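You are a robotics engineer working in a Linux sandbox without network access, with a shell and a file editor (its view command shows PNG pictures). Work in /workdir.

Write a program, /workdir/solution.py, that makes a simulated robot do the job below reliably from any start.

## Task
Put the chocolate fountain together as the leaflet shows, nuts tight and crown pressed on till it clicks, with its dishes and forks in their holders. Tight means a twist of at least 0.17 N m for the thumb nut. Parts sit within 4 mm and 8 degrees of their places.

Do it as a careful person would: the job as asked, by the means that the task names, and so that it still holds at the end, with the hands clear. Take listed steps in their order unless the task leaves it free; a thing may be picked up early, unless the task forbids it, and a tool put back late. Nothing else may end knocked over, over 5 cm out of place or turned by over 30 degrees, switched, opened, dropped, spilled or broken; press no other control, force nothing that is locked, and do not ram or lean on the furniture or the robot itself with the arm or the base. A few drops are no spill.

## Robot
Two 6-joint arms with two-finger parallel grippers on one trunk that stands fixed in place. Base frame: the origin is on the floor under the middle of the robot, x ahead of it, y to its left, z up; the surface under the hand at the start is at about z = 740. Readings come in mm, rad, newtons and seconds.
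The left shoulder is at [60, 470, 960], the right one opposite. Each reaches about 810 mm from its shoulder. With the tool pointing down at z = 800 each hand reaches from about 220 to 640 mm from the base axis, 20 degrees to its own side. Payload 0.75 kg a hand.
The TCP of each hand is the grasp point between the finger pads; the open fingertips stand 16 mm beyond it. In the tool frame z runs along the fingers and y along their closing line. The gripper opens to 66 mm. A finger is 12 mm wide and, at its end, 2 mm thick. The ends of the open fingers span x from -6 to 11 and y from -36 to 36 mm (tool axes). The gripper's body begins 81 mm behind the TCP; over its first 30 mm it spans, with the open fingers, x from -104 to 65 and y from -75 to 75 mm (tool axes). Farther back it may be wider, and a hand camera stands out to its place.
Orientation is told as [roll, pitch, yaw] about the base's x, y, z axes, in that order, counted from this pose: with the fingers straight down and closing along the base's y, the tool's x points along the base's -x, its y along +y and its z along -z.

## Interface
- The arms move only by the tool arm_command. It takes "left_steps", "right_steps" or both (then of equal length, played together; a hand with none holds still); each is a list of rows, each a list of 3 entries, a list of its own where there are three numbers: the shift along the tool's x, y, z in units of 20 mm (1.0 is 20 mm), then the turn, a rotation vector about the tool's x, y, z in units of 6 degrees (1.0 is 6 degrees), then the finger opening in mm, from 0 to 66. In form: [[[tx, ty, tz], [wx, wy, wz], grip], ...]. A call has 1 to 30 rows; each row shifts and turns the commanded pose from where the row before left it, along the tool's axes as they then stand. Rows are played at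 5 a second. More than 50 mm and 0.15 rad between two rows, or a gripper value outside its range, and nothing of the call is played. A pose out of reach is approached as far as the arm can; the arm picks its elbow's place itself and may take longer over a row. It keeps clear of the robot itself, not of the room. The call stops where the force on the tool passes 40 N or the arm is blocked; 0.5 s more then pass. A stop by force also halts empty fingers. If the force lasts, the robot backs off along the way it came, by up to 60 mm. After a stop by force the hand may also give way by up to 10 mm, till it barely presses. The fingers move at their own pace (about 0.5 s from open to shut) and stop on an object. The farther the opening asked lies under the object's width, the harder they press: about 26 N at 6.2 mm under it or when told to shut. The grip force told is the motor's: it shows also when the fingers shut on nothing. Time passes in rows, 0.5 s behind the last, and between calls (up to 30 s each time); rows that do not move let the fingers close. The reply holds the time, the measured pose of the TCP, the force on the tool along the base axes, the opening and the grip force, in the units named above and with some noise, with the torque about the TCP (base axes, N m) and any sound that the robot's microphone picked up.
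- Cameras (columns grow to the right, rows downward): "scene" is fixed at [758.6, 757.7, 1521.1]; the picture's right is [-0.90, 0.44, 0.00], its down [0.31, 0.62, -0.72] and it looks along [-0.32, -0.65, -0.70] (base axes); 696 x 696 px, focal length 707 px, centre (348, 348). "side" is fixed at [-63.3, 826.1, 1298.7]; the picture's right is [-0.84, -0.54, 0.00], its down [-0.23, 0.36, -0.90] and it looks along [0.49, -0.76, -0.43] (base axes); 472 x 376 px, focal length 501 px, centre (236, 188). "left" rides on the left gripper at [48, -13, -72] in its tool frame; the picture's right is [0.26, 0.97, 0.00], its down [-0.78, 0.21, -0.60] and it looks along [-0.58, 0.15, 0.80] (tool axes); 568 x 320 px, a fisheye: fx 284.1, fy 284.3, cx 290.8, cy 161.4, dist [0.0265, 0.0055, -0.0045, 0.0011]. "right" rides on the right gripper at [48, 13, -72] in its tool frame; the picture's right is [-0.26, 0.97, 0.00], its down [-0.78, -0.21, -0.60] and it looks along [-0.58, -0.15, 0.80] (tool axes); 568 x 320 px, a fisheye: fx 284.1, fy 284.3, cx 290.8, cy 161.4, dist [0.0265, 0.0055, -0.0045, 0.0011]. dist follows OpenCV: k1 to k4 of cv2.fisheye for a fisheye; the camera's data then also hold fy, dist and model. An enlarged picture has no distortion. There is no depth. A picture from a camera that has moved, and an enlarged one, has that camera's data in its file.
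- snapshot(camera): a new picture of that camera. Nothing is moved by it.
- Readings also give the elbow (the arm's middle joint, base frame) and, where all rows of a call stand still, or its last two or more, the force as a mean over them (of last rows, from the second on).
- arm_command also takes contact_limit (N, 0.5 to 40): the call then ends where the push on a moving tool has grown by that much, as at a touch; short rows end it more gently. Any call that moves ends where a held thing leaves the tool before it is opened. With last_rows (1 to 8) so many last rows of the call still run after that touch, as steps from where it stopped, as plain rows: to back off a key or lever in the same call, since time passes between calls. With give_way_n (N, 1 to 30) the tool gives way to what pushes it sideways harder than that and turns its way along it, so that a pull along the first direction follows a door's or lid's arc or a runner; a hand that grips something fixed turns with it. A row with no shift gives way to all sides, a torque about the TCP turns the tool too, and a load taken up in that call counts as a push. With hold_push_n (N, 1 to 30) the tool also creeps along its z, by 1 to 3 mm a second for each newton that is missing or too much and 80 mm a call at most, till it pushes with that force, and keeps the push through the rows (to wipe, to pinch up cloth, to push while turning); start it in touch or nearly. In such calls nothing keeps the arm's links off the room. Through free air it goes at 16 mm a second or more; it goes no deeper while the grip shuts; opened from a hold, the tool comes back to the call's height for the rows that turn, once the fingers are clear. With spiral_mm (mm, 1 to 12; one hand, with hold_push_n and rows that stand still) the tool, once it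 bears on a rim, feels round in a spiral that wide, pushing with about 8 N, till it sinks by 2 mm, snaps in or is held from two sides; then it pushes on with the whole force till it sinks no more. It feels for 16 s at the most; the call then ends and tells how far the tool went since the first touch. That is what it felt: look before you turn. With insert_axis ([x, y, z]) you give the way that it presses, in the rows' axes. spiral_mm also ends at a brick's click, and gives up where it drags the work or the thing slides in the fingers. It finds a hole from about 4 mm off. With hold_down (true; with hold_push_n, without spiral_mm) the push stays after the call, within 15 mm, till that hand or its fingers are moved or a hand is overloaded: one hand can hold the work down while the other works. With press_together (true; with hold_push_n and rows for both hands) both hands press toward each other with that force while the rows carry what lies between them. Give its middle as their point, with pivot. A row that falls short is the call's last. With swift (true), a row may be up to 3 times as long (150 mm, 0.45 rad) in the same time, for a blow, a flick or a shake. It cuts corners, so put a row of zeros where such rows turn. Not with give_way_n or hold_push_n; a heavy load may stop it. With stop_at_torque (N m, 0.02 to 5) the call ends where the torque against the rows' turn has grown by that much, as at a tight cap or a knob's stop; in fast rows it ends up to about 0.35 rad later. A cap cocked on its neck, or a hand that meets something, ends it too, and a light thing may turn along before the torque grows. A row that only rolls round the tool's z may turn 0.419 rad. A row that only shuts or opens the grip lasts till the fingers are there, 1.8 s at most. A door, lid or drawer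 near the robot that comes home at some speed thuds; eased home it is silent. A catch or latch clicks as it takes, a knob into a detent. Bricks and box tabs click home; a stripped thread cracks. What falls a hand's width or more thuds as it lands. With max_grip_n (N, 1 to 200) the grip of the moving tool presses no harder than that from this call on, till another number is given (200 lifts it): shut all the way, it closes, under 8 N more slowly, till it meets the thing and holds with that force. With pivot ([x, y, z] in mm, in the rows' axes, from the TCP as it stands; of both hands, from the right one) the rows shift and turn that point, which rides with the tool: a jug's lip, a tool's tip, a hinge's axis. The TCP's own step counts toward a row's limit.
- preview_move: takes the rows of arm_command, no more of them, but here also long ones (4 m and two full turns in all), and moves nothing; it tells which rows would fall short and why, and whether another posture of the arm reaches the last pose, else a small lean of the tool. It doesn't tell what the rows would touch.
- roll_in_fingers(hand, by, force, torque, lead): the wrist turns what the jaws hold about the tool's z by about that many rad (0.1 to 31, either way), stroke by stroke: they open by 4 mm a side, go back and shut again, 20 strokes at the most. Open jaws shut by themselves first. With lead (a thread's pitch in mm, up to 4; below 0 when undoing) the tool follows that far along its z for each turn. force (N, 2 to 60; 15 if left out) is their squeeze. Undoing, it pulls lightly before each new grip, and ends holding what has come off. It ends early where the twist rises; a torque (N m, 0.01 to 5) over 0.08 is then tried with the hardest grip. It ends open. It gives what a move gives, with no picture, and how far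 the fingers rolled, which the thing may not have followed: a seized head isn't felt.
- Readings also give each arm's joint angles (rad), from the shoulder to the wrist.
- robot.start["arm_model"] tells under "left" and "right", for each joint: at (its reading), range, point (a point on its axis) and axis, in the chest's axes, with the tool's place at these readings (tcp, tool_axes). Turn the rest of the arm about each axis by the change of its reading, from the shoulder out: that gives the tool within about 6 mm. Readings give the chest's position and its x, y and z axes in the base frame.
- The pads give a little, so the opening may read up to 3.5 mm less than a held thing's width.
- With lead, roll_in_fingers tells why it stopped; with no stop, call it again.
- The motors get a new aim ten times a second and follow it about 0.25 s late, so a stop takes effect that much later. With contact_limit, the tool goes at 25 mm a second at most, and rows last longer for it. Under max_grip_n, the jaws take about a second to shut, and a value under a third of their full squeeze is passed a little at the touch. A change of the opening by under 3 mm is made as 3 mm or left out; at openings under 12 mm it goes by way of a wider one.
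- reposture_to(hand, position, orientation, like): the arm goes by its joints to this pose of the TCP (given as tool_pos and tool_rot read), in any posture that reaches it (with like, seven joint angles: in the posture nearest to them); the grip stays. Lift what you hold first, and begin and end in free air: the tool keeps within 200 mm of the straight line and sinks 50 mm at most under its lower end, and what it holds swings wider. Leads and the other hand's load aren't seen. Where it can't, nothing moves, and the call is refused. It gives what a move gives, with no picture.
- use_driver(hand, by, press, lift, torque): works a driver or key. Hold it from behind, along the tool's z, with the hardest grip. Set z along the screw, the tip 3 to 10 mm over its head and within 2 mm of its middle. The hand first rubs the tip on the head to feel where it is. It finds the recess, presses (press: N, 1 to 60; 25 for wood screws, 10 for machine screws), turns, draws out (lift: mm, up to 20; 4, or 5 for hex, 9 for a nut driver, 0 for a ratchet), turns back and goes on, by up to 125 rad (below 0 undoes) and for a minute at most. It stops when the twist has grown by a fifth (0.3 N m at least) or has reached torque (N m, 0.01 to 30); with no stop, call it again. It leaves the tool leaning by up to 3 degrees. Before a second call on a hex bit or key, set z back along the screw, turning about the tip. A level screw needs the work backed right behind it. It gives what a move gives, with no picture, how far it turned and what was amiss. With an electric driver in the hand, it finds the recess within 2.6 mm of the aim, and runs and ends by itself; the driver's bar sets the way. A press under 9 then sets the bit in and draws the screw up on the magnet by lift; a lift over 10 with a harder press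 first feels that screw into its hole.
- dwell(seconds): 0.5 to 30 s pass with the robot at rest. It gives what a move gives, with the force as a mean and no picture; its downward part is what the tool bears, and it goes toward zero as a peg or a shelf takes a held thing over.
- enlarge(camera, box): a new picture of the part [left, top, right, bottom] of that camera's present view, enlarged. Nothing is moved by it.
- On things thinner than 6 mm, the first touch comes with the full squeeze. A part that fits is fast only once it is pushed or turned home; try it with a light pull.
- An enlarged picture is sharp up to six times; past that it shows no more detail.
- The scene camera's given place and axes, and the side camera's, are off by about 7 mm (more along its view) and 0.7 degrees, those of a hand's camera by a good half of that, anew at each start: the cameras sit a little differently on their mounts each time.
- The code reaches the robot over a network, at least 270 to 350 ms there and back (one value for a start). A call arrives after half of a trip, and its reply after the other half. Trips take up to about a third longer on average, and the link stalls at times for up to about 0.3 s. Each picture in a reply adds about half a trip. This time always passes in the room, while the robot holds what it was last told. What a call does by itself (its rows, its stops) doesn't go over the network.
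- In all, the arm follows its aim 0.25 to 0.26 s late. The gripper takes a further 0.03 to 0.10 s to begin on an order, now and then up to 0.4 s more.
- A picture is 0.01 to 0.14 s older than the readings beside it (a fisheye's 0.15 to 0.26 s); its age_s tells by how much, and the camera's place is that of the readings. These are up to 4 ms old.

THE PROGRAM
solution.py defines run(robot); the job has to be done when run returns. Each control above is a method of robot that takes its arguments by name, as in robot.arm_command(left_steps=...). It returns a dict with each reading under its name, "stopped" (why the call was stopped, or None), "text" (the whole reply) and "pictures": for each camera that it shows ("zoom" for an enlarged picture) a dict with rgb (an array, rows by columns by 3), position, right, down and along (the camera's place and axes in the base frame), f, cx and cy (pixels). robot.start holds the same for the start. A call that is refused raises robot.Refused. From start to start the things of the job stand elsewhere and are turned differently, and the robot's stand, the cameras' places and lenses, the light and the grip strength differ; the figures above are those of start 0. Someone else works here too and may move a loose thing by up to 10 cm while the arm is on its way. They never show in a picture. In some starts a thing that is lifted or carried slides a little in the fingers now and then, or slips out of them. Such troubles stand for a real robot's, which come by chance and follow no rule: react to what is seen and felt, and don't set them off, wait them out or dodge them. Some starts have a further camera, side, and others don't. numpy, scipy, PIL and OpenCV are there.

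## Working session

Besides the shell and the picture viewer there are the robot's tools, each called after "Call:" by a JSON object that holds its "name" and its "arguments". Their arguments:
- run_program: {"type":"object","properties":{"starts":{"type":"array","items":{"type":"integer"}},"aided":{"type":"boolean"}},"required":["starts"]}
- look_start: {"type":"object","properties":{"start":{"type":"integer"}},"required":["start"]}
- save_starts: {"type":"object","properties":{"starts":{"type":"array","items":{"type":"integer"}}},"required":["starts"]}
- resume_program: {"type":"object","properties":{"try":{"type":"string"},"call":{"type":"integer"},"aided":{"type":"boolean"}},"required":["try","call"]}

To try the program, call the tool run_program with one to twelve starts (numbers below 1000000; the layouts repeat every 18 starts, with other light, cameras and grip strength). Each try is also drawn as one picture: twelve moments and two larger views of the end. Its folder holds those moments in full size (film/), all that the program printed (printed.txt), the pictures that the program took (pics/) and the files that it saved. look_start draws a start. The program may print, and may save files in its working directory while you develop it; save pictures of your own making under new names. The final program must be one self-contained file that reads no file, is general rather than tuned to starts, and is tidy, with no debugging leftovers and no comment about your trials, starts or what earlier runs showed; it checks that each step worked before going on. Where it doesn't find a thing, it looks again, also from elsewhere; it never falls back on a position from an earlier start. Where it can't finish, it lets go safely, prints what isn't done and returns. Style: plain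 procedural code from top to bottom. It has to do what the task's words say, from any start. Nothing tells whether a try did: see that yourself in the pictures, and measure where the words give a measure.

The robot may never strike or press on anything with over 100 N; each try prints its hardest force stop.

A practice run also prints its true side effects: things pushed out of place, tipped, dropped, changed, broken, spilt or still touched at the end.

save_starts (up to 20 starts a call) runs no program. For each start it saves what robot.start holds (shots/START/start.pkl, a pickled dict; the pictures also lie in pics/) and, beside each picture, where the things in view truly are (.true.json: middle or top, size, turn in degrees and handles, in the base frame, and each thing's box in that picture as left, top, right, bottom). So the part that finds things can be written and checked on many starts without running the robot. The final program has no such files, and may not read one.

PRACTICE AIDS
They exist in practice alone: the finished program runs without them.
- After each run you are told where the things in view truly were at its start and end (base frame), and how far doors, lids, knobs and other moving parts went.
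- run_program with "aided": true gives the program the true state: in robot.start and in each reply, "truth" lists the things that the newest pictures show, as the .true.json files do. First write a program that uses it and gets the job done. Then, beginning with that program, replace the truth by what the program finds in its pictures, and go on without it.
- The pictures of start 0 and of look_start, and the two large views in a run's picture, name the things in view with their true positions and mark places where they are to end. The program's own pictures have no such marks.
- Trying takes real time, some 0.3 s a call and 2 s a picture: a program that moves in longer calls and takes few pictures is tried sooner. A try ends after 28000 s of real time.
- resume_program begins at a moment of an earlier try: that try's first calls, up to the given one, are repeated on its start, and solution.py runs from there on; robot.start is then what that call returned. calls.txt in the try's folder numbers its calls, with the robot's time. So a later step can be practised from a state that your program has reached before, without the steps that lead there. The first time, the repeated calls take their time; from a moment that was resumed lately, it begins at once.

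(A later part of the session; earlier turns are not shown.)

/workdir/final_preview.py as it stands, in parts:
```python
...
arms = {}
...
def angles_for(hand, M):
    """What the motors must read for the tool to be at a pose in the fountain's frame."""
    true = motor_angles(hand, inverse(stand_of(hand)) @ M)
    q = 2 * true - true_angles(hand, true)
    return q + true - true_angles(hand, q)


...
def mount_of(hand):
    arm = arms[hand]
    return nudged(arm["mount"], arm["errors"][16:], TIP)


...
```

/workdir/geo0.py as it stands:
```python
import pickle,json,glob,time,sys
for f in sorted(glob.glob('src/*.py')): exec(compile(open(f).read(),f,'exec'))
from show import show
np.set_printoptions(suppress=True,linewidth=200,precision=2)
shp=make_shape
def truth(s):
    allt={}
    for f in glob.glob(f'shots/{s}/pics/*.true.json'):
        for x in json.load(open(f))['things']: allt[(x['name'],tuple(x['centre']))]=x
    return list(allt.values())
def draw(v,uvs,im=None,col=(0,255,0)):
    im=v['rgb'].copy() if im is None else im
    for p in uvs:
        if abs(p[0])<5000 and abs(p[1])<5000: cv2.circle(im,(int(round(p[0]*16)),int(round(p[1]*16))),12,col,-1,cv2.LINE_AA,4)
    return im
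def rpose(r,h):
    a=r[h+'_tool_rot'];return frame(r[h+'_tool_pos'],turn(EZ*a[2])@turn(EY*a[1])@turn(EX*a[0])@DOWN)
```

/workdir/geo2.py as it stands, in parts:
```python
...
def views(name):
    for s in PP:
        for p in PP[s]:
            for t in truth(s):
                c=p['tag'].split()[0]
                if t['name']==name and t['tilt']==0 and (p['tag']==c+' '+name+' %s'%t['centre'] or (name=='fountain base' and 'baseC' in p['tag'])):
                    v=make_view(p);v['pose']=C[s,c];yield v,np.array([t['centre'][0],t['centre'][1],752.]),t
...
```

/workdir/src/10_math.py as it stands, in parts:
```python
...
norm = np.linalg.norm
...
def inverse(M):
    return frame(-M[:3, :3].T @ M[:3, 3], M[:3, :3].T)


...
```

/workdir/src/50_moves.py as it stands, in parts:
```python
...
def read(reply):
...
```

```bash
cd /workdir && grep -B32 "fork is not seen in its place" runs/047_start554/log.txt | cut -c1-140 | head -27; echo; awk '$2>1270 && $2<1292 || $3>1270 && $3<1292' runs/047_start542/calls.txt | cut -c1-200 | head -20; head -3 runs/047_start542/calls.txt | cut -c1-200
```

```text
[1962] lean fork scene o240 0.58 n113 [163.06 105.47  -0.01] lean [2.56 4.06] yaw -1.99
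[1962] PLAN fork left direct False [163.06 105.47  -0.01] [-64. 124.  12.]
[1983] close fork left o241 0.92 n76 [163.01 100.97   0.28] lean [2.48 4.53] yaw -1.74
[1986] close fork left o242 0.93 n75 [162.85 101.26   0.41] lean [2.48 4.54] yaw -1.76
[1994] miss [ 1.36 -0.09 -0.02] width 10.7
[2000] held fork left o243 0.92 n65 [164.79 103.06  58.29] lean [-0.66 -0.08] yaw -1.42
[2000] swing fork scene o244 0.70 n101 [164.3  106.41  57.13] lean [ 0.06 -0.14] yaw -1.43
[2015] held fork left o245 0.33 n68 [-72.07 125.19  63.78] lean [ 1.65 -1.41] yaw -110.02
[2015] held fork left o246 0.61 n63 [-60.84 158.94  71.76] lean [ -3.66 -16.75] yaw -109.99
[2015] held fork left o247 0.66 n62 [-60.04 162.06  71.27] lean [ -3.69 -16.76] yaw -110.57
[2020] held fork left o248 0.68 n62 [-65.39 124.97  65.37] lean [ 0.15 -0.42] yaw -110.22
[2020]   scene fails scene 0.0 0
[2020]   scene fails left 0.15924469872136623 12
[2020] measure fork left o250 0.52 n75 [-65.16 126.13  64.46] lean [ 0.23 -0.24] yaw -110.22
[2020] MEASURED fork [-1.29  1.44 53.02] [ 0.19 -0.34] [1]
[2026]   scene fails scene 0.026366073595955785 2
[2026] measure fork left o252 0.54 n77 [-63.61 123.59  57.05] lean [-0.3  -0.17] yaw -110.23
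[2026] MEASURED fork [ 0.63 -0.24 45.39] [-0.38 -0.14] [1]
[2032] peck aim [0. 0.] hover [ 0.63 -0.24 45.39] got [-0.71  0.07 31.91] [-1.6  0.2 -1.6]
[2035]   scene fails left 0.27045529795135503 66
[2035] measure fork left o254 0.57 n66 [-63.37 123.8    9.51] lean [-0.08  0.  ] yaw -110.08
[2035] MEASURED fork [ 0.44 -0.31 -2.6 ] [-0.09 -0.03] [1]
[2040]   scene fails left 0.26161057003295024 58
[2040] measure fork left o256 0.57 n69 [-63.03 124.77  17.04] lean [-0.2   0.03] yaw -110.26
[2040] MEASURED fork [0.79 0.43 4.86] [-0.22 -0.03] [1]
   TEXT ['heard: thud']
[2048] lean fork scene o257 0.12 n122 [-64.3  126.79  13.21] lean [-0.74 -7.44] yaw -110.28

590 1271.8 s arm_command
591 1272.9 s arm_command
592 1273.3 s enlarge
593 1276.3 s arm_command
594 1276.7 s enlarge
595 1279.6 s arm_command
596 1281.0 s arm_command
597 1282.6 s arm_command
598 1284.9 s arm_command
599 1286.6 s arm_command
600 1287.9 s arm_command
601 1289.1 s arm_command
1 2.0 s reposture_to
2 4.3 s reposture_to
3 4.7 s snapshot
```

```bash
cd /workdir && cat src/50_moves.py src/40_arms.py
```

```text
# ---------------------------------------------------------------- moving

class Trouble(Exception):
    """A step did not work out."""


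def attempt(action, *arguments):
    """Carry out an action; tells whether it came through, and if not, says why."""
    try:
        action(*arguments)
    except Exception as trouble:
        print("Trouble:", trouble)  # final
        say("FAILED", action.__name__, trouble)
        return False
    return True


link = {"heard": ""}
PARKINGS = {"left": np.array([(0.25, -0.45, 1.85, 0, 1.5, 0), (0.25, -0.8, 2.4, 0, 1.3, 0), (1.2, -0.8, 2.4, 0, 1.3, 0)]),
            "right": np.array([(-0.05, -0.45, 1.85, 0, 1.5, 0)])}


def read(reply):
    for hand, arm in arms.items():
        roll, pitch, yaw = reply[hand + "_tool_rot"]
        arm["q"] = motor_angles(hand, frame(reply[hand + "_tool_pos"], turn(EZ * yaw) @ turn(EY * pitch) @ turn(EX * roll) @ DOWN))
        arm["width"] = reply[hand + "_width"]
        if arm["holds"] is not None:
            arm["holds"]["pose"] = tool_pose(hand) @ arm["holds"]["in hand"]
    link["reply"] = reply
    link["heard"] += str(reply.get("heard", ""))
    return reply


def reposture(hand, q):
    """Go by the joints to an aim that is then known exactly."""
    M = links(hand, q)[2]
    angles = Rotation.from_matrix(M[:3, :3] @ DOWN).as_euler("xyz")
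    read(link["robot"].reposture_to(hand=hand, position=M[:3, 3].tolist(), orientation=angles.tolist()))
    arms[hand]["aim"] = q


def forget(thing):
    """Strike a thing off, to be looked for anew, first where it was last."""
    things[:] = [t for t in things if t is not thing]
    last_seen[thing["name"]] = carry(thing["pose"], SHAPES[thing["name"]]["middle"])


def lose(hand):
    forget(arms[hand]["holds"])
    arms[hand]["holds"] = None


def send(hand, aims, grip=None):
    """Play a row for each aim, given as motor angles; rows that are too long are split."""
    arm = arms[hand]
    grip = float(arm["grip"] if grip is None else np.clip(grip, 0, 66))
    rows, here = [], links(hand, arm["aim"])[2]
    for q in aims:
        goal, start = links(hand, q)[2], here
        step = inverse(start) @ goal
        count = int(max(norm(step[:3, 3]) / 49, norm(turn_of(step[:3, :3])) / 0.147)) + 1
        for k in range(count):
            there = blend(start, goal, (k + 1) / count)
            step, here = inverse(here) @ there, there
            rows.append([(step[:3, 3] / 20).tolist(), (turn_of(step[:3, :3]) / (6 * RAD)).tolist(), grip])
    arm["aim"], arm["grip"] = np.array(aims[-1]), grip
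    for k in range(0, len(rows), 30):
        reply = read(link["robot"].arm_command(**{hand + "_steps": rows[k:k + 30]}))
        if reply["stopped"] or "out of reach" in reply["text"]:
            arm["aim"] = arm["q"] + lag(hand, arm["q"], 0)
            if "left the tool" in reply["text"] and arm["holds"] is not None:
                lose(hand)
            raise Trouble("the %s arm was %s" % (hand, reply["stopped"] or "out of reach"))


def lag(hand, q, way):
    """How far the aim must lead each joint against sag and friction when it turns one way (1), the other (-1) or rests."""
    arm = arms[hand]
    load = np.ones(6)
    load[1] = 0.1 + 0.9 * gravity_torques(hand, q)[1] / 8
    return (arm["sag"] + way * arm["rub"]) * load


def follow(hand, path, grip=None, free=True, rest=True):
    """Make the joints pass through a path and rest at its end. A free move also teaches their sag and friction."""
    arm = arms[hand]
    ways = np.clip(np.diff(np.vstack([arm["q"], path]), axis=0) / [0.0006, 0.0012, 0.0015, 0.002, 0.002, 0.002], -1, 1)
    aims = [q + lag(hand, q, way) for q, way in zip(path, ways)]
    fingers_first = grip is not None and abs(grip - arm["grip"]) > 3
    send(hand, [arm["aim"]] * bool(fingers_first) + aims + [aims[-1], path[-1] + lag(hand, path[-1], 0)] * rest, grip)
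    miss = np.clip(path[-1] - arm["q"], -0.012, 0.012)
    if free:
        moving = np.abs(ways[-1]) > 0.99
        arm["sag"] += miss * np.where(moving, 0.4, [0.4, 0, 0.3, 0.4, 0.4, 0.4])
        arm["rub"][1:3] = np.maximum(arm["rub"] + 0.4 * miss * ways[-1] * moving, 0.003)[1:3]


def miss_of(hand, M, point):
    """How far a point that rides on the tool is from where it would be with the tool at M, and by what angle."""
    here = tool_pose(hand)
    return carry(here, point) - carry(M, point), norm(turn_of(here[:3, :3] @ M[:3, :3].T))


def settle(hand, M, slack=0.7, point=TIP, tries=5):
    """Correct the arm's trailing until the tool is at a pose."""
    q = angles_for(hand, M)
    for _ in range(tries):
        off, angle = miss_of(hand, M, point)
        if norm(off * [1, 1, 0.6]) < slack and angle < slack * 0.6 * RAD:
            break
        follow(hand, [q])


def straight(hand, M, step=12.0, start=None):
    """The joint angles along a straight line of the tool, slowing at its end."""
    start = tool_pose(hand) if start is None else start
    count = int(max(norm(M[:3, 3] - start[:3, 3]), 200 * norm(turn_of(M[:3, :3] @ start[:3, :3].T))) / step) + 1
    return [angles_for(hand, blend(start, M, t)) for t in list((np.arange(count) + 0.7) / count) + [1]]


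def glide(hand, M, step=12.0, grip=None, free=True):
    follow(hand, straight(hand, M, step), grip, free)


def riding_points(hand, opening=None):
    arm = arms[hand]
    points = hand_points(hand, arm["width"] if opening is None else opening)
    return points if arm["holds"] is None else np.vstack([points, carry(arm["holds"]["in hand"], thing_points(arm["holds"]))])


def travel(hand, q, grip=None):
    """Go to some joint angles on a free route, with a held thing kept level and the other arm out of the way."""
    arm = arms[hand]
    if q is not arm["parked"]:
        park(OTHER[hand])
    points, blocks = riding_points(hand, max(arm["width"], grip or 0)), obstacles(hand)
    load = None if arm["holds"] is None else carry(arm["holds"]["in hand"], SHAPES[arm["holds"]["name"]]["middle"])
    for margin in (28, 12, 4) if clearance(hand, q, points, blocks) > 0 else ():
        path = route(hand, arm["q"], q, points, blocks, load, margin)
        if path is not None:
            break
    else:
        raise Trouble("there is no free way for the %s arm" % hand)
    path = np.vstack([arm["q"], path])
    eased = [0.7 * path[0] + 0.3 * path[1]] + list(path[1:-1]) + [0.3 * path[-2] + 0.7 * path[-1], 0.07 * path[-2] + 0.93 * path[-1], q]
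    follow(hand, eased, grip)
    if norm(miss_of(hand, true_pose(hand, q), TIP)[0]) > 20:
        raise Trouble("the %s arm did not get to its goal" % hand)


def park(hand):
    arm = arms[hand]
    if norm(arm["q"] - arm["parked"]) > 0.2:
        travel(hand, arm["parked"])
        reposture(hand, arm["aim"])


def park_both():
    for hand in HANDS:
        park(hand)


def grip_at(hand, opening):
    """Move only the fingers; gives the width at which they come to rest."""
    send(hand, [arms[hand]["aim"]], opening)
    return arms[hand]["width"]


# ---------------------------------------------------------------- the arms' geometry

HANDS = ("left", "right")
OTHER = {"left": "right", "right": "left"}
SIDE = {"left": 1, "right": -1}
SHOULDER = {hand: np.array([60.0, 470 * SIDE[hand], 960]) for hand in HANDS}
UPPER_ARM, FOREARM, HAND_LENGTH, KINK = 305.9, 300.1, 199.45, 0.196
JOINT_RANGE = np.array([[-1.6, -1.7, 0.55, -2.85, 0.28, -2.85], [1.6, 1.15, 2.85, 2.85, 2.05, 2.85]])
WEIGHT_BORNE = np.array([[8, 8, 0, 0, 0, 0], [7, 7, 7, 0, 0, 0], [10] * 6])
ERROR_SPREAD = np.array([12, 12, 5, 0.005, 0.005, 0.02] + [0.005, 0.006, 0.006, 0.035, 0.035, 0.035]
                        + [0.0007, 0.001, 0.008, 0.008] + [0.4, 0.4, 0.4, 0.008, 0.008, 0.008])

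arms = {}


def links(hand, q):
    """Points on the six joints' axes, those axes, and the tool's pose."""
    waist = turn(EZ * q[0])
    fore = waist @ turn(EY * (q[1] + q[2]))
    rolled = fore @ turn(EZ * q[3])
    R = rolled @ turn(EY * q[4]) @ turn(EZ * q[5])
    elbow = SHOULDER[hand] + waist @ turn(EY * (q[1] + KINK))[:, 2] * UPPER_ARM
    wrist = elbow + fore[:, 2] * FOREARM
    return (np.array([SHOULDER[hand], SHOULDER[hand], elbow, wrist, wrist, wrist]),
            np.array([EZ, waist[:, 1], waist[:, 1], fore[:, 2], rolled[:, 1], R[:, 2]]), frame(wrist + R[:, 2] * HAND_LENGTH, R))


def joint_rates(hand, q, about):
    """Shift of a point on the hand and the hand's turn per radian of each joint: 6 x 6."""
    points, axes, _ = links(hand, q)
    return np.vstack([np.cross(axes, about - points).T, axes.T])


def wrist_angles(q, R):
    W = (turn(EZ * q[0]) @ turn(EY * (q[1] + q[2]))).T @ R
    return np.array([np.arctan2(W[1, 2], W[0, 2]), np.arccos(np.clip(W[2, 2], -1, 1)), np.arctan2(W[2, 1], -W[2, 0])])


def motor_angles(hand, M):
    """The joint angles for a tool pose as the motors read it; out of reach the arm points toward it, its elbow just bent."""
    w = M[:3, 3] - M[:3, 2] * HAND_LENGTH - SHOULDER[hand]
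    d, slope = np.clip(norm(w), 50, 603.5), np.arctan2(np.hypot(w[0], w[1]), w[2])
    upper = slope - np.arccos((UPPER_ARM ** 2 + d * d - FOREARM ** 2) / (2 * UPPER_ARM * d))
    fore = slope + np.arccos((FOREARM ** 2 + d * d - UPPER_ARM ** 2) / (2 * FOREARM * d))
    q = np.array([np.arctan2(w[1], w[0]), upper - KINK, fore - upper + KINK])
    return np.append(q, wrist_angles(q, M[:3, :3]))


def within_range(q):
    return np.min(np.minimum(q - JOINT_RANGE[0], JOINT_RANGE[1] - q))


def gravity_torques(hand, q):
    """Roughly what the weights of the upper arm, the forearm and the hand put on each joint, in N m."""
    points, axes, M = links(hand, q)
    d = np.array([(points[1] + points[2]) / 2, (points[2] + points[3]) / 2, carry(M, (-12, 0, -115))])[:, None] - points
    return (WEIGHT_BORNE * (axes[:, 1] * d[..., 0] - axes[:, 0] * d[..., 1])).sum(0) / 1000


def joint_errors(hand, q):
    """How the joints' offsets and their sag under weight add to what the motors read: 6 x 10."""
    return np.hstack([np.eye(6), np.diag(gravity_torques(hand, q))[:, 1:5]])


def stand_of(hand):
    arm = arms[hand]
    return nudged(arm["stand"], arm["errors"][:6], np.zeros(3))


def true_angles(hand, q):
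    return q + joint_errors(hand, q) @ arms[hand]["errors"][6:16]


def true_pose(hand, q):
    """Where the tool truly is, in the fountain's frame, when the motors read q."""
    return stand_of(hand) @ links(hand, true_angles(hand, q))[2]


def angles_for(hand, M):
    """What the motors must read for the tool to be at a pose in the fountain's frame."""
    true = motor_angles(hand, inverse(stand_of(hand)) @ M)
    q = 2 * true - true_angles(hand, true)
    return q + true - true_angles(hand, q)


def tool_pose(hand):
    return true_pose(hand, arms[hand]["q"])


def mount_of(hand):
    arm = arms[hand]
    return nudged(arm["mount"], arm["errors"][16:], TIP)


def learn_errors(hand, q, camera, about, cov):
    """Take into the arm's errors that its camera was found at a pose, within cov of a shift and a turn about a point."""
    arm = arms[hand]
    stand, tool = stand_of(hand), true_pose(hand, q)
    expected = tool @ mount_of(hand)
    move = camera @ inverse(expected)
    miss = np.append(carry(move, about) - about, turn_of(move[:3, :3]))

    def rigid(R, centre):
        return np.block([[R, np.cross(R.T, about - centre).T], [np.zeros((3, 3)), R]])

    joints = np.kron(np.eye(2), stand[:3, :3]) @ joint_rates(hand, true_angles(hand, q), carry(inverse(stand), about))
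    H = np.hstack([rigid(np.eye(3), np.zeros(3)), joints @ joint_errors(hand, q), rigid(tool[:3, :3], carry(tool, TIP))])
    play = joints * [0.0005, 0.001, 0.001, 0.003, 0.003, 0.003]
    S = H @ arm["cov"] @ H.T + cov + play @ play.T
    gain = arm["cov"] @ H.T @ np.linalg.inv(S)
    arm["errors"] = arm["errors"] + gain @ miss
    arm["cov"] = arm["cov"] - gain @ S @ gain.T
```

```bash
cd /workdir && for s in 542 554; do grep -A14 "missed the auger" runs/047_start$s/log.txt | cut -c1-260; echo; done; for s in 547 550 556 150 152 155 156 159 161; do grep -A4 "PLAN auger" runs/047_start$s/log.txt | grep -E "PLAN|miss" | cut -c1-100; done
```

```text
[1289] TROUBLE the right hand has missed the auger
[1289]   at ('left', array([ 0.25, -0.45,  1.85, -0.01,  1.5 ,  0.  ]), array([-194.52,  507.37,  361.19]), array([0. , 0.5, 0.4]), 65.6) ('right', array([ 0.41,  1.08,  0.62,  1.4 ,  0.78, -1.45]), array([152.03, -64.5 , 207.17]), array([-5.2, -1.7,  1.2]), 4
[1299] BASE ['0.77', '0.77'] 486 [ 0.01 -0.   -0.  ] lean [-0. -0.] yaw 0.00
[1299] lean auger scene o110 0.59 n410 [152.37 -57.45  -0.01] lean [0.14 0.18] yaw 7.53
[1299] PLAN auger right direct False [152.37 -57.45  -0.01] [-0.6   1.07 76.02]
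[1313] close auger right o111 0.74 n166 [152.21 -56.23   0.31] lean [0.26 0.16] yaw 4.51
[1317] close auger right o112 0.75 n200 [152.14 -56.5    0.1 ] lean [0.24 0.15] yaw 3.67
[1327] miss [-0.77  0.57 -1.51] width 11.7
[1332] held auger right o113 0.72 n176 [150.79 -57.56  59.56] lean [-0.03  0.22] yaw 3.53
[1338] held auger right o114 0.68 n180 [ -1.85  -0.78 252.68] lean [0.41 0.82] yaw 14.81
[1338] measure auger scene o115 0.59 n283 [ -1.81  -0.58 253.83] lean [0.46 0.62] yaw 14.81
[1338]   scene fails right 0.0 0
[1338] MEASURED auger [ -1.39  -2.02 177.55] [0.45 0.67] [3, 1]
[1344]   scene fails right 0.0 0
[1344] MEASURED auger [  1.88  -0.59 164.38] [0.67 0.52] [3, 1]

[1202] TROUBLE the right hand has missed the auger
[1202]   at ('left', array([ 0.25, -0.45,  1.84,  0.  ,  1.5 ,  0.01]), array([-152.63,  555.99,  363.  ]), array([1. , 0.3, 0.2]), 66.0) ('right', array([ 0.4 ,  0.87,  1.01,  1.44,  0.63, -1.61]), array([150.82, -78.36, 199.3 ]), array([0.1, 0.2, 0.3]), 40.0
[1214] BASE ['0.85', '0.85'] 417 [0. 0. 0.] lean [-0. -0.] yaw 0.00
[1214] lean auger scene o101 0.58 n295 [155.06 -73.75   0.1 ] lean [0.15 0.33] yaw 12.30
[1214] PLAN auger right direct False [155.06 -73.75   0.1 ] [ 0.01  0.66 75.67]
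[1227] close auger right o102 0.70 n170 [155.46 -73.99   0.25] lean [0.04 0.47] yaw 13.03
[1230] close auger right o103 0.69 n187 [156.48 -72.6    0.17] lean [0.08 0.47] yaw 11.89
[1237] miss [0.64 0.04 1.41] width 11.4
[1242] held auger right o104 0.64 n129 [160.16 -74.26  54.71] lean [-0.41  0.62] yaw 11.57
[1242] held auger right o105 0.63 n128 [160.03 -74.26  54.73] lean [-0.41  0.58] yaw 11.49
[1242] held auger right o106 0.65 n128 [159.73 -74.34  54.69] lean [-0.19  0.69] yaw 11.53
[1255] held auger right o107 0.69 n135 [ -1.75   1.28 255.74] lean [ 0.63 -0.25] yaw -30.08
[1255] measure auger scene o108 0.55 n282 [  0.08   1.71 255.78] lean [ 0.03 -0.32] yaw -30.09
[1255]   scene fails right 0.0 0
[1255] MEASURED auger [ -0.2    0.71 179.99] [ 0.19 -0.27] [3, 1]

[1205] PLAN auger right direct False [152.72 -70.29  -0.01] [-0.04  0.64 75.34]
[1236] miss [-0.33  0.61  1.36] width 11.5
[1259] PLAN auger right direct False [159.86 -86.08   0.05] [ 0.66  1.28 76.06]
[1287] miss [ 0.76 -0.43 -0.73] width 11.6
[1135] PLAN auger right direct False [150.44 -53.67  -0.  ] [ 0.16  1.21 76.23]
[1164] miss [-0.79  0.94  0.18] width 11.6
[1336] PLAN auger right direct False [156.32 -64.82  -0.16] [-0.03  1.15 75.97]
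[1369] miss [-1.11  0.69 -1.47] width 11.3
[1341] PLAN auger right direct False [149.76 -55.99  -0.  ] [-0.01  0.64 75.61]
[1376] miss [-0.66  0.12 -1.48] width 11.7
[1426] PLAN auger right direct False [161.11 -87.73  -0.32] [-0.16  0.72 75.59]
[1459] miss [-0.84  0.77  1.43] width 11.5
[1490] PLAN auger right direct False [166.2  -87.99  -0.3 ] [ 0.19  0.52 75.85]
[1526] miss [ 0.26  1.14 -1.28] width 11.5
[1337] PLAN auger right direct False [152.4  -68.15   0.04] [-0.08  0.9  75.87]
[1369] miss [-0.35  1.22  0.65] width 11.3
[1248] PLAN auger right direct False [155.02 -58.61  -0.16] [-0.05  0.79 75.95]
[1281] miss [ 1.14 -0.58  0.65] width 11.8
```

```bash
cd /workdir && cat dev/full.py | head -60; ls runs/047_start554/pics | grep -E "^0?5[4-6][0-9]" ; ls runs/047_start554/film; sed -n 543,575p runs/047_start554/calls.txt | tr '\n' ';'
```

```text
brief()
def main(robot):
    DEV["troubles"] = 4
    job(robot)
547_zoom.json
547_zoom.png
560_zoom.json
560_zoom.png
00_0s.png
01_61s.png
02_137s.png
03_219s.png
04_343s.png
05_525s.png
06_844s.png
07_1042s.png
08_1296s.png
09_1597s.png
10_1970s.png
11_2413s.png
543 1172.7 s enlarge;544 1173.5 s enlarge;545 1174.5 s enlarge;546 1185.7 s arm_command;547 1186.1 s enlarge;548 1189.4 s arm_command;549 1189.9 s enlarge;550 1192.8 s arm_command;551 1194.4 s arm_command;552 1195.9 s arm_command;553 1198.0 s arm_command;554 1199.5 s arm_command;555 1200.9 s arm_command;556 1202.2 s arm_command;557 1203.5 s arm_command;558 1206.4 s arm_command;559 1213.1 s arm_command;560 1214.2 s reposture_to;561 1214.7 s enlarge;562 1215.6 s enlarge;563 1226.7 s arm_command;564 1227.2 s enlarge;565 1230.3 s arm_command;566 1230.7 s enlarge;567 1233.6 s arm_command;568 1235.7 s arm_command;569 1237.0 s arm_command;570 1238.7 s arm_command;571 1242.0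 s arm_command;572 1242.5 s enlarge;573 1253.3 s arm_command;574 1255.1 s arm_command;575 1255.6 s enlarge;
```

```bash
cd /workdir && cat src/45_room.py; cat dev/lib.py
```

```text
# ---------------------------------------------------------------- room to move in

things, last_seen = [], {}
room = {"name": "room", "pose": np.eye(4)}
ROBOT_BODY = np.array([block(0, 0, 850, -40, 0, (216, 900))] + [block(135, 0, 870, *SHOULDER[hand][:2]) for hand in HANDS])


def surface_points(pieces, step=9):
    points = []
    for corners in pieces:
        for a, b, c in corners[ConvexHull(corners).simplices]:
            n = int(max(norm(b - a), norm(c - a), norm(c - b)) / step * 2) + 1
            points += [a + (b - a) * i / n + (c - a) * j / n for i in range(n + 1) for j in range(n + 1 - i)]
    points = np.vstack(list(pieces) + [points])
    return np.vstack(list(pieces) + [points[np.unique(np.round(points / step), axis=0, return_index=True)[1]]])


FINGER_POINTS = surface_points(finger_pieces(1e-3), 6)
BODY_POINTS = {hand: surface_points(body_pieces(hand), 13) for hand in HANDS}


def hand_points(hand, opening):
    return np.vstack([FINGER_POINTS + np.sign(FINGER_POINTS[:, 1:2]) * EY * opening / 2, BODY_POINTS[hand]])


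def thing_points(thing):
    """Points on the outside of a thing, in its own frame."""
    a = np.arange(20)[:, None] * np.pi / 10
    around = np.hstack([np.cos(a), np.sin(a)])
    return np.vstack([np.column_stack([around * r + np.sign(around) * (hx, hy) + (x, y), z + 0 * a])
                      for x, y, hx, hy, r, _, z0, z1, _ in SHAPES[thing["name"]]["bulk"]
                      for z in np.linspace(z0, z1, int((z1 - z0) / 25) + 2)])


def is_tipped(thing):
    return lean_of(thing["pose"]) > (12 if thing["name"] in SLENDER else 4) * RAD


def bulk_of(thing, pose=None):
    """The blocks that a thing fills; for a tipped thing one box round it."""
    pose = thing["pose"] if pose is None else pose
    if is_tipped(dict(thing, pose=pose)):
        along = upright((0, 0, 0), np.arctan2(pose[1, 2], pose[0, 2]))
        P = carry(inverse(along) @ pose, thing_points(thing))
        low, high = P.min(0), P.max(0)
        return np.array([(*block(0, low[2], high[2], *carry(along, (low + high) / 2)[:2], (high - low)[:2] / 2)[:8], yaw_of(along))])
    bulk = SHAPES[thing["name"]]["bulk"].copy()
    middles = carry(pose, np.column_stack([bulk[:, :2], bulk[:, 7]]))
    bulk[:, :2], bulk[:, 8] = middles[:, :2], yaw_of(pose)
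    bulk[:, 6:8] += middles[:, 2:] - bulk[:, 7:8]
    return bulk


def arm_line(hand, q):
    """Points along the upper arm and the forearm."""
    points = carry(stand_of(hand), links(hand, q)[0][1:4])
    return np.vstack([np.linspace(points[0], points[1], 6)[2:], np.linspace(points[1], points[2], 9)[1:]])


def obstacles(hand, skip=(), other_arm=True):
    """The blocks that a hand has to keep clear of."""
    platform = (*block(0, -100, 85, *carry(stand_of(hand), -40 * EX)[:2], (200, 900))[:8], yaw_of(stand_of(hand)))
    blocks = [[platform]] + [bulk_of(t) for t in [room] + things if not any(t is s for s in list(skip) + [arms[hand]["holds"]])]
    if other_arm:
        other = OTHER[hand]
        balls = [(p, 55) for p in arm_line(other, arms[other]["q"])]
        balls += [(carry(tool_pose(other), p), r) for p, r in (((0, 0, -25), 55), ((0, -40, -96), 55), ((0, 40, -96), 55),
                                                               ((-85, 0, -118), 50), ((50, 0, -82), 30), ((-10, 0, -160), 55))]
        blocks.append([block(r, p[2] - r, p[2] + r, *p[:2]) for p, r in balls])
    return np.vstack(blocks)


def distances(P, blocks):
    """From each point to each block; below zero inside."""
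    x, y, hx, hy, r, hollow, z0, z1, yaw = blocks.T
    dx, dy, z = P[:, :1] - x, P[:, 1:2] - y, P[:, 2:]
    u, v = np.abs(dx * np.cos(yaw) + dy * np.sin(yaw)) - hx, np.abs(dy * np.cos(yaw) - dx * np.sin(yaw)) - hy
    d = np.hypot(np.maximum(u, 0), np.maximum(v, 0)) + np.minimum(np.maximum(u, v), 0)
    side, up = np.maximum(d - r, hollow - d), np.maximum(z - z1, z0 - z)
    return np.hypot(np.maximum(side, 0), np.maximum(up, 0)) + np.minimum(np.maximum(side, up), 0)


def gap(P, blocks, most=60):
    """The least distance between some points and some blocks, up to most."""
    middle = (P.min(0) + P.max(0)) / 2
    near = distances(middle[None], blocks)[0] < norm(P - middle, axis=1).max() + most
    return min(most, distances(P, blocks[near]).min()) if near.any() else most


def clearance(hand, q, points, blocks):
    """How far the arm, with some points that ride on its tool, is from the blocks and from where the robot guards its body."""
    return min(gap(carry(true_pose(hand, q), points), blocks), gap(arm_line(hand, q), blocks, 100) - 40,
               gap(carry(links(hand, q)[2], points), ROBOT_BODY) - 3)


def leg(hand, a, b, level):
    """Joint angles from a to b: straight through the joints, or so that a held thing only turns about the vertical."""
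    count = int(np.max(np.abs(b - a) * [20, 20, 15, 8, 9, 8])) + 1
    path = np.linspace(a, b, count + 1)
    if not level:
        return path[1:]
    A, B = links(hand, a)[2], links(hand, b)[2]
    heading = yaw_of(B @ inverse(A))
    for angle in (heading, heading - np.sign(heading) * 2 * np.pi):
        count = max(count, int(abs(angle) * 9) + 1)
        path, tipped = np.linspace(a, b, count + 1), turned(B, -EZ * angle)
        for q, t in zip(path, np.linspace(0, 1, count + 1)):
            q[3:] = wrist_angles(q, turn(EZ * angle * t) @ blend(A, tipped, t)[:3, :3])
        if path[:, 4].min() > 0.2 and np.abs(path[:, 3:]).max() < 2.95 and np.abs(np.diff(path, axis=0)).max() < 0.5:
            return path[1:]
    return None


def drawn_back(hand, q, up, back):
    """The same attitude with the wrist raised and drawn toward the shoulder."""
    M = links(hand, q)[2]
    wrist = M[:3, 3] - M[:3, 2] * HAND_LENGTH - SHOULDER[hand]
    height = min(wrist[2] + up, 400)
    out = np.clip(norm(wrist[:2]) - back, 200, np.sqrt(580 ** 2 - height ** 2))
    return motor_angles(hand, shifted(M, np.append(unit(wrist[:2]) * out, height) - wrist))


def route(hand, start, goal, points, blocks, load, margin):
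    """A path of joint angles that keeps a margin from the blocks, or None. A load, given by its middle, stays low and over the table."""
    ends = [(true_pose(hand, q)[:3, 3], clearance(hand, q, points, blocks) - 3) for q in (start, goal)]
    known = {}

    def free(q):
        p = true_pose(hand, q)[:3, 3]
        return clearance(hand, q, points, blocks) > min([margin] + [space + 0.15 * norm(p - end) for end, space in ends])

    def clear_leg(a, b):
        key = a.tobytes() + b.tobytes()
        if key not in known:
            path = leg(hand, a, b, load is not None)
            known[key] = path if path is not None and all(free(q) for q in path[::-1]) else None
        return known[key]

    def ways_out(q):
        detours = [drawn_back(hand, q, up, back) for up in (0, 40, 80, 150, 260) for back in (0, 60, 120, 200) if up or back]
        return [q] + [d for d in detours if within_range(d) > -0.05]

    def risk(q):
        x, y, z = carry(true_pose(hand, q), load)
        return z / 150 + (max(MAT_EDGE + 45 - x, 0) + max(abs(y) - 440, 0)) / 20

    def cost(stops):
        length = sum(norm((b - a) * [2, 2, 1.5, 0.5, 0.7, 0.4]) for a, b in zip(stops, stops[1:]))
        return length + (0 if load is None else risk(stops[1]) + risk(stops[2]))

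    for stops in sorted(([start, a, b, goal] for a, b in itertools.product(ways_out(start), ways_out(goal))), key=cost):
        legs = [(a, b) for a, b in zip(stops, stops[1:]) if a is not b]
        if all(clear_leg(*pair) is not None for pair in legs[:1] + legs[:0:-1]):
            return np.vstack([clear_leg(*pair) for pair in legs])
    return None
import pickle, time, os, sys, base64, re
np.set_printoptions(suppress=True, linewidth=200, precision=2)
DEV = {'n': 0, 'calls': 0, 'views': 0, 'verbose': False}
LOG = open('log.txt', 'w')
def now(): return link['reply']['time_s']
class Enough(BaseException): pass
def say(*a):
    if a[0] == 'FAILED': a = {'work_on': ('TROUBLE', a[2]), 'find_on_tile': ('NOLOOK', a[2])}.get(a[1], ('CLEARING', a[1], a[2]))
    print('[%.0f]' % now(), *a, file=LOG, flush=True)
    if a[0] in ('TROUBLE', 'CLEARING') and not isinstance(a[-1], Trouble):
        import traceback; traceback.print_exc(file=LOG); print('BUG', repr(a[-1]))
    if a[0] == 'CLEARING': print('[%.0f] clearing' % now(), str(a[2])[:90])
    if a[0] == 'TROUBLE':
        print('[%.0f]' % now(), str(a[1])[:90])
        say('  at', *[(h, arms[h]['q'], tool_pose(h)[:3, 3], force(h), arms[h]['width']) for h in HANDS if h + '_ft_force' in link['reply']])
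        DEV['troubles'] = DEV.get('troubles', 99) - 1
        if DEV['troubles'] < 0: checkpoint('trouble'); raise Enough
def ptxt(M): return '%s lean %s yaw %.2f' % (M[:3, 3], M[:2, 2] / RAD, yaw_of(M) / RAD)
def draw(im, uvs, col=(0, 255, 0)):
    for p in uvs:
        if abs(p[0]) < 5000 and abs(p[1]) < 5000: cv2.circle(im, (int(round(p[0] * 16)), int(round(p[1] * 16))), 12, col, -1, cv2.LINE_AA, 4)
    return im
def snap(view, parts, tag, screens=()):
    im = (255 * (view['rgb'] / 255) ** 0.75).astype(np.uint8)
    for k, (s, M) in enumerate(parts): draw(im, seen_edges(view, s, M, list(screens) + [p for i, p in enumerate(parts) if i != k])[1])
    DEV['n'] += 1; os.makedirs('ov', exist_ok=True)
    cv2.imwrite('ov/%03d_%s_%s.jpg' % (DEV['n'], view.get('name'), tag.replace(' ', '_')), im[..., ::-1])
_look = look
def look(name, points=None):
    v = _look(name, points)
    v['id'] = DEV['views']; DEV['views'] += 1
    with open('views.pkl', 'ab') as f:
        pickle.dump([{'id': v['id'], 't': now(), 'name': name, 'png': cv2.imencode('.png', v['rgb'])[1], 'view': {k: x for k, x in v.items() if k not in ('rgb', 'soft')},
                      'things': [(t['name'], t['pose'].copy()) for t in things]}], f)
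    return v
_find_camera = find_camera
def find_camera(view, doubt):
    b = _find_camera(view, doubt)
    if b and not DEV['verbose']: pass
    elif b: say('cam', view['name'], 'v%d' % view['id'], 'found %.2f n %d' % (b['found'], b['count']), 'shift', carry(b['pose'], [0, 0, 70]) - [0, 0, 70], turn_of(b['pose'][:3, :3]) / RAD)
    else: say('cam', view['name'], 'v%d' % view['id'], 'FAILED')
    snap(view, fixed_parts(), 'cam', loose_screens())
    return b
class Counting:
    def __init__(s, robot): 
        s.r = robot; s.start = robot.start; s.Refused = robot.Refused
        if 500 <= int(re.findall(r'\d+', os.getcwd())[-1]) < 1000: s.start['pictures'].pop('side', None)
    def __getattr__(s, k):
        f = getattr(s.r, k)
        def g(**kw):
            r = f(**kw); DEV['calls'] += 1; DEV['truth'] = r.get('truth', [])
            odd = [l for l in r['text'].split('\n') if l and not re.match(r'(time_s|left_|right_|chest |(left|right) joints allow|truth|stopped|stops so far)', l)]
            if odd and k not in ('enlarge', 'snapshot'): print('   TEXT', [l[:160] for l in odd], file=LOG)
            return r
        return g
def checkpoint(tag):
    cams = {k: {a: b for a, b in v.items() if not isinstance(a, tuple) and a != 'soft'} for k, v in cameras.items()}
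    pickle.dump((arms, things, cams, DEV['calls'], link['reply']['time_s'], STEPS, link['heard'], room, last_seen), open('cp_%s.pkl' % tag, 'wb')); say('CHECKPOINT', tag, 'call', DEV['calls'])
def restore(robot, path):
    a, t, c, n, _, *more = pickle.load(open(path, 'rb'))
    if more:
        for mine, old in zip(STEPS, more[0]): mine.update({k: v for k, v in old.items() if k in ('thing', 'finished', 'hand', 'before')})
        link['heard'] = more[1]
    if len(more) > 2: room.update(more[2]); last_seen.update(more[3])
    arms.update(a); things.extend(t); cameras.update(c); link['robot'] = robot; DEV['calls'] = n
    link['reply'] = {'time_s': _}
    for h in HANDS: arms[h].setdefault('parked', PARKINGS[h][0])
NAMES = {'fountain bowl': 'bowl', 'fountain tower': 'tower', 'fountain auger': 'auger', 'large fountain tier': 'large tier', 'medium fountain tier': 'medium tier',
         'small fountain tier': 'small tier', 'sprinkle dish': 'dish', 'dipping fork': 'fork', 'thumb nut': 'nut', 'fountain crown': 'crown'}
def things_from_truth(start):
    import json, glob
    T = {}
    for f in glob.glob('/workdir/shots/%d/pics/*.true.json' % (start % 18)):
        for x in json.load(open(f))['things']: T[x['name'], tuple(x['centre'])] = x
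    B = np.array([x['centre'] for x in T.values() if x['name'] == 'fountain base'][0], float); B[2] = 752
    for x in T.values():
        if x['name'] in NAMES:
            n = NAMES[x['name']]; p = np.array(x['centre']) - B; p[2] = 0
            things.append({'name': n, 'pose': upright(p, (x['yaw'] + 90) * RAD)})
job = run
def run(robot):
    try: main(Counting(robot))
    except Enough: print('ENOUGH')
def rep(tag, thing, vb):
    view, b = vb
    say(tag, view['name'], 'v%d' % view['id'], 'found %.2f n %d' % (b['found'], b['count']), ptxt(b['pose']), 'sd', np.sqrt(np.diag(b['cov']))[:3], np.sqrt(np.diag(b['cov']))[3:] / RAD)
    snap(view, [(SHAPES[thing['name']], b['pose'])], tag, thing_screens(thing))
def force(h): return np.array(link['reply'][h + '_ft_force'])
def note(tag, thing, view, b): rep(tag + ' ' + thing['name'], thing, (view, b))
def ext(t, cam='scene'):
    v = look(cam, extent(t, 15)); rep('ext', t, (v, fit([(SHAPES[t['name']], np.eye(4))], t['pose'], [v], [3, 3, 3, .05, .05, .05], screens=thing_screens(t))))
def note_scene(view, b, thing):
    c = thing['pose'][:3, 3]
    say('  scene', view['name'], 'found %.2f n %d' % (b['found'], b['count']), carry(b['pose'], c) - c, 'sd', np.sqrt(np.diag(b['cov']))[:3])
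    snap(view, [(s, b['pose'] @ M) for s, M in fixed_parts(thing)], 'scene', loose_screens())
def brief(on=True):
    global note, note_scene
    def note(tag, thing, view, b):
        if tag != 'measure' or b['found'] < .6: say(tag, thing['name'], view['name'], 'o%d %.2f n%d' % (DEV['n'] + 1, b['found'], b['count']), ptxt(b['pose']))
        snap(view, [(SHAPES[thing['name']], b['pose'])], tag, thing_screens(thing))
    def note_scene(view, b, thing): pass
def tq(h): return np.array(link['reply'][h+'_wrist_torque'])
def heading_of(M): return np.arctan2(-M[0,1],M[1,1])
def tru(name):
    return [{k:v for k,v in x.items() if k not in('box','name','size')} for x in link['reply'].get('truth',[]) if name in x['name']]
def tru(name):
    return [(x['centre'], x['yaw'], x['tilt'], x['foot_top_z']) for x in link['reply'].get('truth',[]) if name in x['name']]
def jt(h):
    q=arms[h]['q'];M=links(h,q)[2];J=joint_rates(h,q,M[:3,3]);r=link['reply']
    return J[:3].T@np.array(r[h+'_ft_force'])/1000+J[3:].T@np.array(r[h+'_wrist_torque'])
```

```bash
cd /workdir && cat off.py | head -30; cat > u1.py <<'E'
import pickle,sys,glob
import numpy as np
exec(''.join(open(f).read() for f in sorted(glob.glob('src/*.py'))))
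np.set_printoptions(suppress=True, linewidth=200, precision=2)
for s,t0,t1 in ((554,1180,1232),(542,1265,1320)):
    a,t,c,*_=pickle.load(open('runs/047_start%d/cp_03.pkl'%s,'rb'))
    arms.update(a); print(s,'sag',a['right']['sag']*1000,'rub',a['right']['rub']*1000)
    f=open('runs/047_start%d/views.pkl'%s,'rb')
    while True:
        try: v=pickle.load(f)[0]
        except EOFError: break
        if t0<v['t']<t1 and v['name']=='right':
            T=v['view']['pose']@inverse(mount_of('right'))
            print(v['t'],T[:3,3],T[:3,2],angles_for('right',T))
E
python3 u1.py
```

```text
# offline helpers: fake calibrated arms
exec(open('geo0.py').read())
def fake(base=(515,30)):
    for hand in HANDS:
        m=frame([48.4,-13.1*SIDE[hand],-72.5],turn(np.array([-31.14,-23.87,72.47] if hand=='left' else [-25.83,-33.38,100.84])*RAD))
        arms[hand]={"stand":frame((-base[0],-base[1],-752)),"errors":np.zeros(22),"cov":np.diag(ERROR_SPREAD**2),"grip":66.,"holds":None,"mount":m,"q":PARKINGS[hand][0],"aim":PARKINGS[hand][0],"parked":PARKINGS[hand][0],"width":66.,
        "sag": np.array([0, -0.026, -0.012, 0, 0, 0]), "rub": np.array([0.003, 0.021, 0.011, 0.003, 0.003, 0.003])}
    room['pose']=np.eye(4);things.clear();things.extend({"name": name, "pose": frame(p), "landmark": True} for name, p in (("base", (0, 0, 0)), ("rack", (145, 0, 0))))
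NAMES = {'fountain bowl': 'bowl', 'fountain tower': 'tower', 'fountain auger': 'auger', 'large fountain tier': 'large tier', 'medium fountain tier': 'medium tier',
         'small fountain tier': 'small tier', 'sprinkle dish': 'dish', 'dipping fork': 'fork', 'thumb nut': 'nut', 'fountain crown': 'crown'}
def layout(s):
    T=truth(s);B=np.array([x['centre'] for x in T if x['name']=='fountain base'][0],float);B[2]=752;fake(B[:2])
    for x in T:
        if x['name'] in NAMES:
            p=np.array(x['centre'])-B;p[2]=0 if p[0]>-214 else -12
            things.append({'name':NAMES[x['name']],'pose':upright(p,(x['yaw']+90)*RAD)})
def load_views(run):
    out=[]
    for d in pickle.load(open(run+'/views.pkl','rb')):
        rgb=cv2.imdecode(d['png'],-1);v=dict(d['view'],rgb=rgb,soft=16*np.sqrt(cv2.GaussianBlur(rgb.astype(np.float32),(0,0),0.9)+12),things=d['things'],t=d['t']);out.append(v)
    return out
def overlay(v,parts,screens=(),gam=.75):
    im=(255*(v['rgb']/255)**gam).astype(np.uint8)
    for k,(s,M) in enumerate(parts): draw(v,seen_edges(v,s,M,list(screens)+[p for i,p in enumerate(parts) if i!=k])[1],im)
    return im
def iter_views(run,keep=lambda d:True):
    for d in stream('runs/'+run+'/views.pkl'):
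        if keep(d):
            rgb=cv2.imdecode(d['png'],-1);yield dict(d['view'],rgb=rgb,soft=16*np.sqrt(cv2.GaussianBlur(rgb.astype(np.float32),(0,0),0.9)+12),things=d['things'],t=d['t'])
def cp(p):
554 sag [  6.18 -29.71  -8.28  -6.12  -1.11  13.73] rub [ 3.   26.94 12.5   3.    3.    3.  ]
1185.7 [ 117.55 -132.55  209.78] [ 0.46  0.81 -0.35] [ 0.31  0.69  1.3   1.52  0.73 -1.77]
1189.4 [139.86 -94.97 196.64] [ 0.49  0.8  -0.35] [ 0.37  0.81  1.12  1.47  0.65 -1.67]
1226.7 [ 118.04 -134.28  212.01] [ 0.51  0.79 -0.35] [ 0.32  0.66  1.35  1.58  0.67 -1.81]
1230.3 [140.51 -97.69 196.18] [ 0.5   0.79 -0.35] [ 0.37  0.8   1.13  1.48  0.64 -1.68]
542 sag [  1.17 -40.19   5.14  -1.83  -4.07   6.29] rub [ 3.   24.63  3.94  3.    3.    3.  ]
1272.9 [ 123.3  -126.35  206.05] [ 0.38  0.89 -0.27] [ 0.35  0.8   1.17  1.64  0.77 -1.8 ]
1276.3 [141.69 -85.26 189.97] [ 0.35  0.9  -0.27] [ 0.4   0.98  0.87  1.52  0.76 -1.62]
1313.4 [ 126.18 -123.71  206.36] [ 0.37  0.89 -0.26] [ 0.35  0.81  1.14  1.64  0.77 -1.8 ]
1316.9 [140.79 -82.78 195.18] [ 0.42  0.87 -0.26] [ 0.42  0.92  0.97  1.61  0.66 -1.7 ]
```

```bash
cd /workdir && cat > u2.py <<'E'
import glob,re,numpy as np
rows=[]
for r in sorted(glob.glob('runs/04[47]_*')):
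    name=None
    for l in open(r+'/log.txt'):
        m=re.match(r'\[(\d+)\] close (.*?) (left|right) ',l)
        if m: name=m.group(2),m.group(3)
        m=re.match(r'\[(\d+)\] miss \[(.*)\] width (.*)',l)
        if m: rows.append((r[5:],int(m.group(1)),name,np.array(m.group(2).split(),float),float(m.group(3))))
print(len(rows))
n=np.array([np.linalg.norm(r[3]) for r in rows]);print(np.percentile(n,[50,75,90,95,98]))
for r in rows:
    if np.linalg.norm(r[3])>3.3: print(r)
E
python3 u2.py
```

```text
354
[1.13707908 1.57034837 2.0984711  2.58484115 4.60425641]
('044_start537', 2112, ('fork', 'left'), array([ 1.05, -0.76,  7.99]), 10.6)
('047_start152', 1934, ('fork', 'right'), array([ 0.52, -0.12,  3.37]), 10.9)
('047_start159', 1444, ('large tier', 'right'), array([ 3.17, -0.66,  5.51]), 45.1)
('047_start161', 1938, ('fork', 'left'), array([ 0.32, -0.34,  4.61]), 11.0)
('047_start542', 754, ('nut', 'left'), array([ 2.91, -0.26,  2.94]), 23.6)
('047_start542', 1288, ('auger', 'right'), array([ 1.76, -1.19, 21.07]), 0.0)
('047_start542', 1699, ('dish', 'left'), array([ 0.36, -2.02,  2.88]), 50.2)
('047_start547', 1848, ('fork', 'left'), array([-0.85, -0.07,  3.61]), 10.3)
('047_start554', 1201, ('auger', 'right'), array([-0.55,  0.22, 12.12]), 0.0)
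('047_start554', 1880, ('fork', 'left'), array([-0.12, -1.24,  5.49]), 10.4)
('047_start554', 2328, ('fork', 'left'), array([ 0.19, -0.58,  4.61]), 10.7)
('047_start556', 1898, ('fork', 'left'), array([0.21, 0.48, 4.99]), 10.2)
```

```bash
cd /workdir && cat > u3.py <<'E'
import glob,re,numpy as np
np.set_printoptions(suppress=True, linewidth=200, precision=2)
for r in sorted(glob.glob('runs/04[47]_*')):
    cur=[];out=[]
    for l in open(r+'/log.txt'):
        m=re.search(r'stroke \[(.*)\] w (\S+) tw (\S+) g (\S+)',l)
        if m: cur.append((float(m.group(3)),float(m.group(4)),float(m.group(2))))
        if re.search(r'CHECKPOINT 0[23] ',l) and cur:
            c=np.array(cur);cur=[]
            idle=c[:12,0].mean()
            out.append('n%3d g%.0f idle %.2f top %s'%(len(c),c[-8:,1].mean(),idle,np.sort(c[-16:,0]-idle)[-3:]))
    print(r[5:],' | '.join(out))
E
python3 u3.py
```

```text
044_start127 
044_start132 
044_start134 
044_start135 
044_start139 
044_start143 
044_start522 
044_start525 
044_start527 
044_start533 
044_start534 
044_start537 
047_start150 n 61 g31 idle -0.01 top [0.28 0.31 0.34] | n 77 g32 idle 0.01 top [0.25 0.29 0.36]
047_start152 n 72 g22 idle 0.05 top [0.21 0.21 0.23] | n 76 g23 idle 0.01 top [0.23 0.28 0.32]
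047_start155 n 81 g29 idle -0.04 top [0.27 0.27 0.34] | n 90 g30 idle -0.00 top [0.25 0.27 0.3 ]
047_start156 n 87 g28 idle -0.03 top [0.32 0.33 0.34] | n 96 g28 idle 0.01 top [0.29 0.32 0.38]
047_start159 n 72 g32 idle 0.00 top [0.26 0.26 0.28] | n 79 g31 idle -0.03 top [0.29 0.3  0.33]
047_start161 n 88 g21 idle 0.03 top [0.15 0.15 0.17] | n 71 g22 idle -0.03 top [0.22 0.23 0.28]
047_start542 n 76 g20 idle 0.02 top [0.17 0.19 0.19] | n 69 g21 idle -0.03 top [0.18 0.22 0.25]
047_start544 
047_start547 n 68 g32 idle -0.01 top [0.29 0.29 0.31] | n 68 g32 idle -0.03 top [0.21 0.23 0.3 ]
047_start550 n 75 g31 idle -0.07 top [0.4  0.42 0.45] | n 81 g31 idle 0.02 top [0.25 0.26 0.31]
047_start554 n 81 g31 idle -0.00 top [0.21 0.25 0.31] | n 57 g30 idle -0.02 top [0.27 0.27 0.32]
047_start556 n 66 g31 idle 0.04 top [0.27 0.28 0.3 ] | n 61 g32 idle -0.02 top [0.33 0.4  0.45]
```

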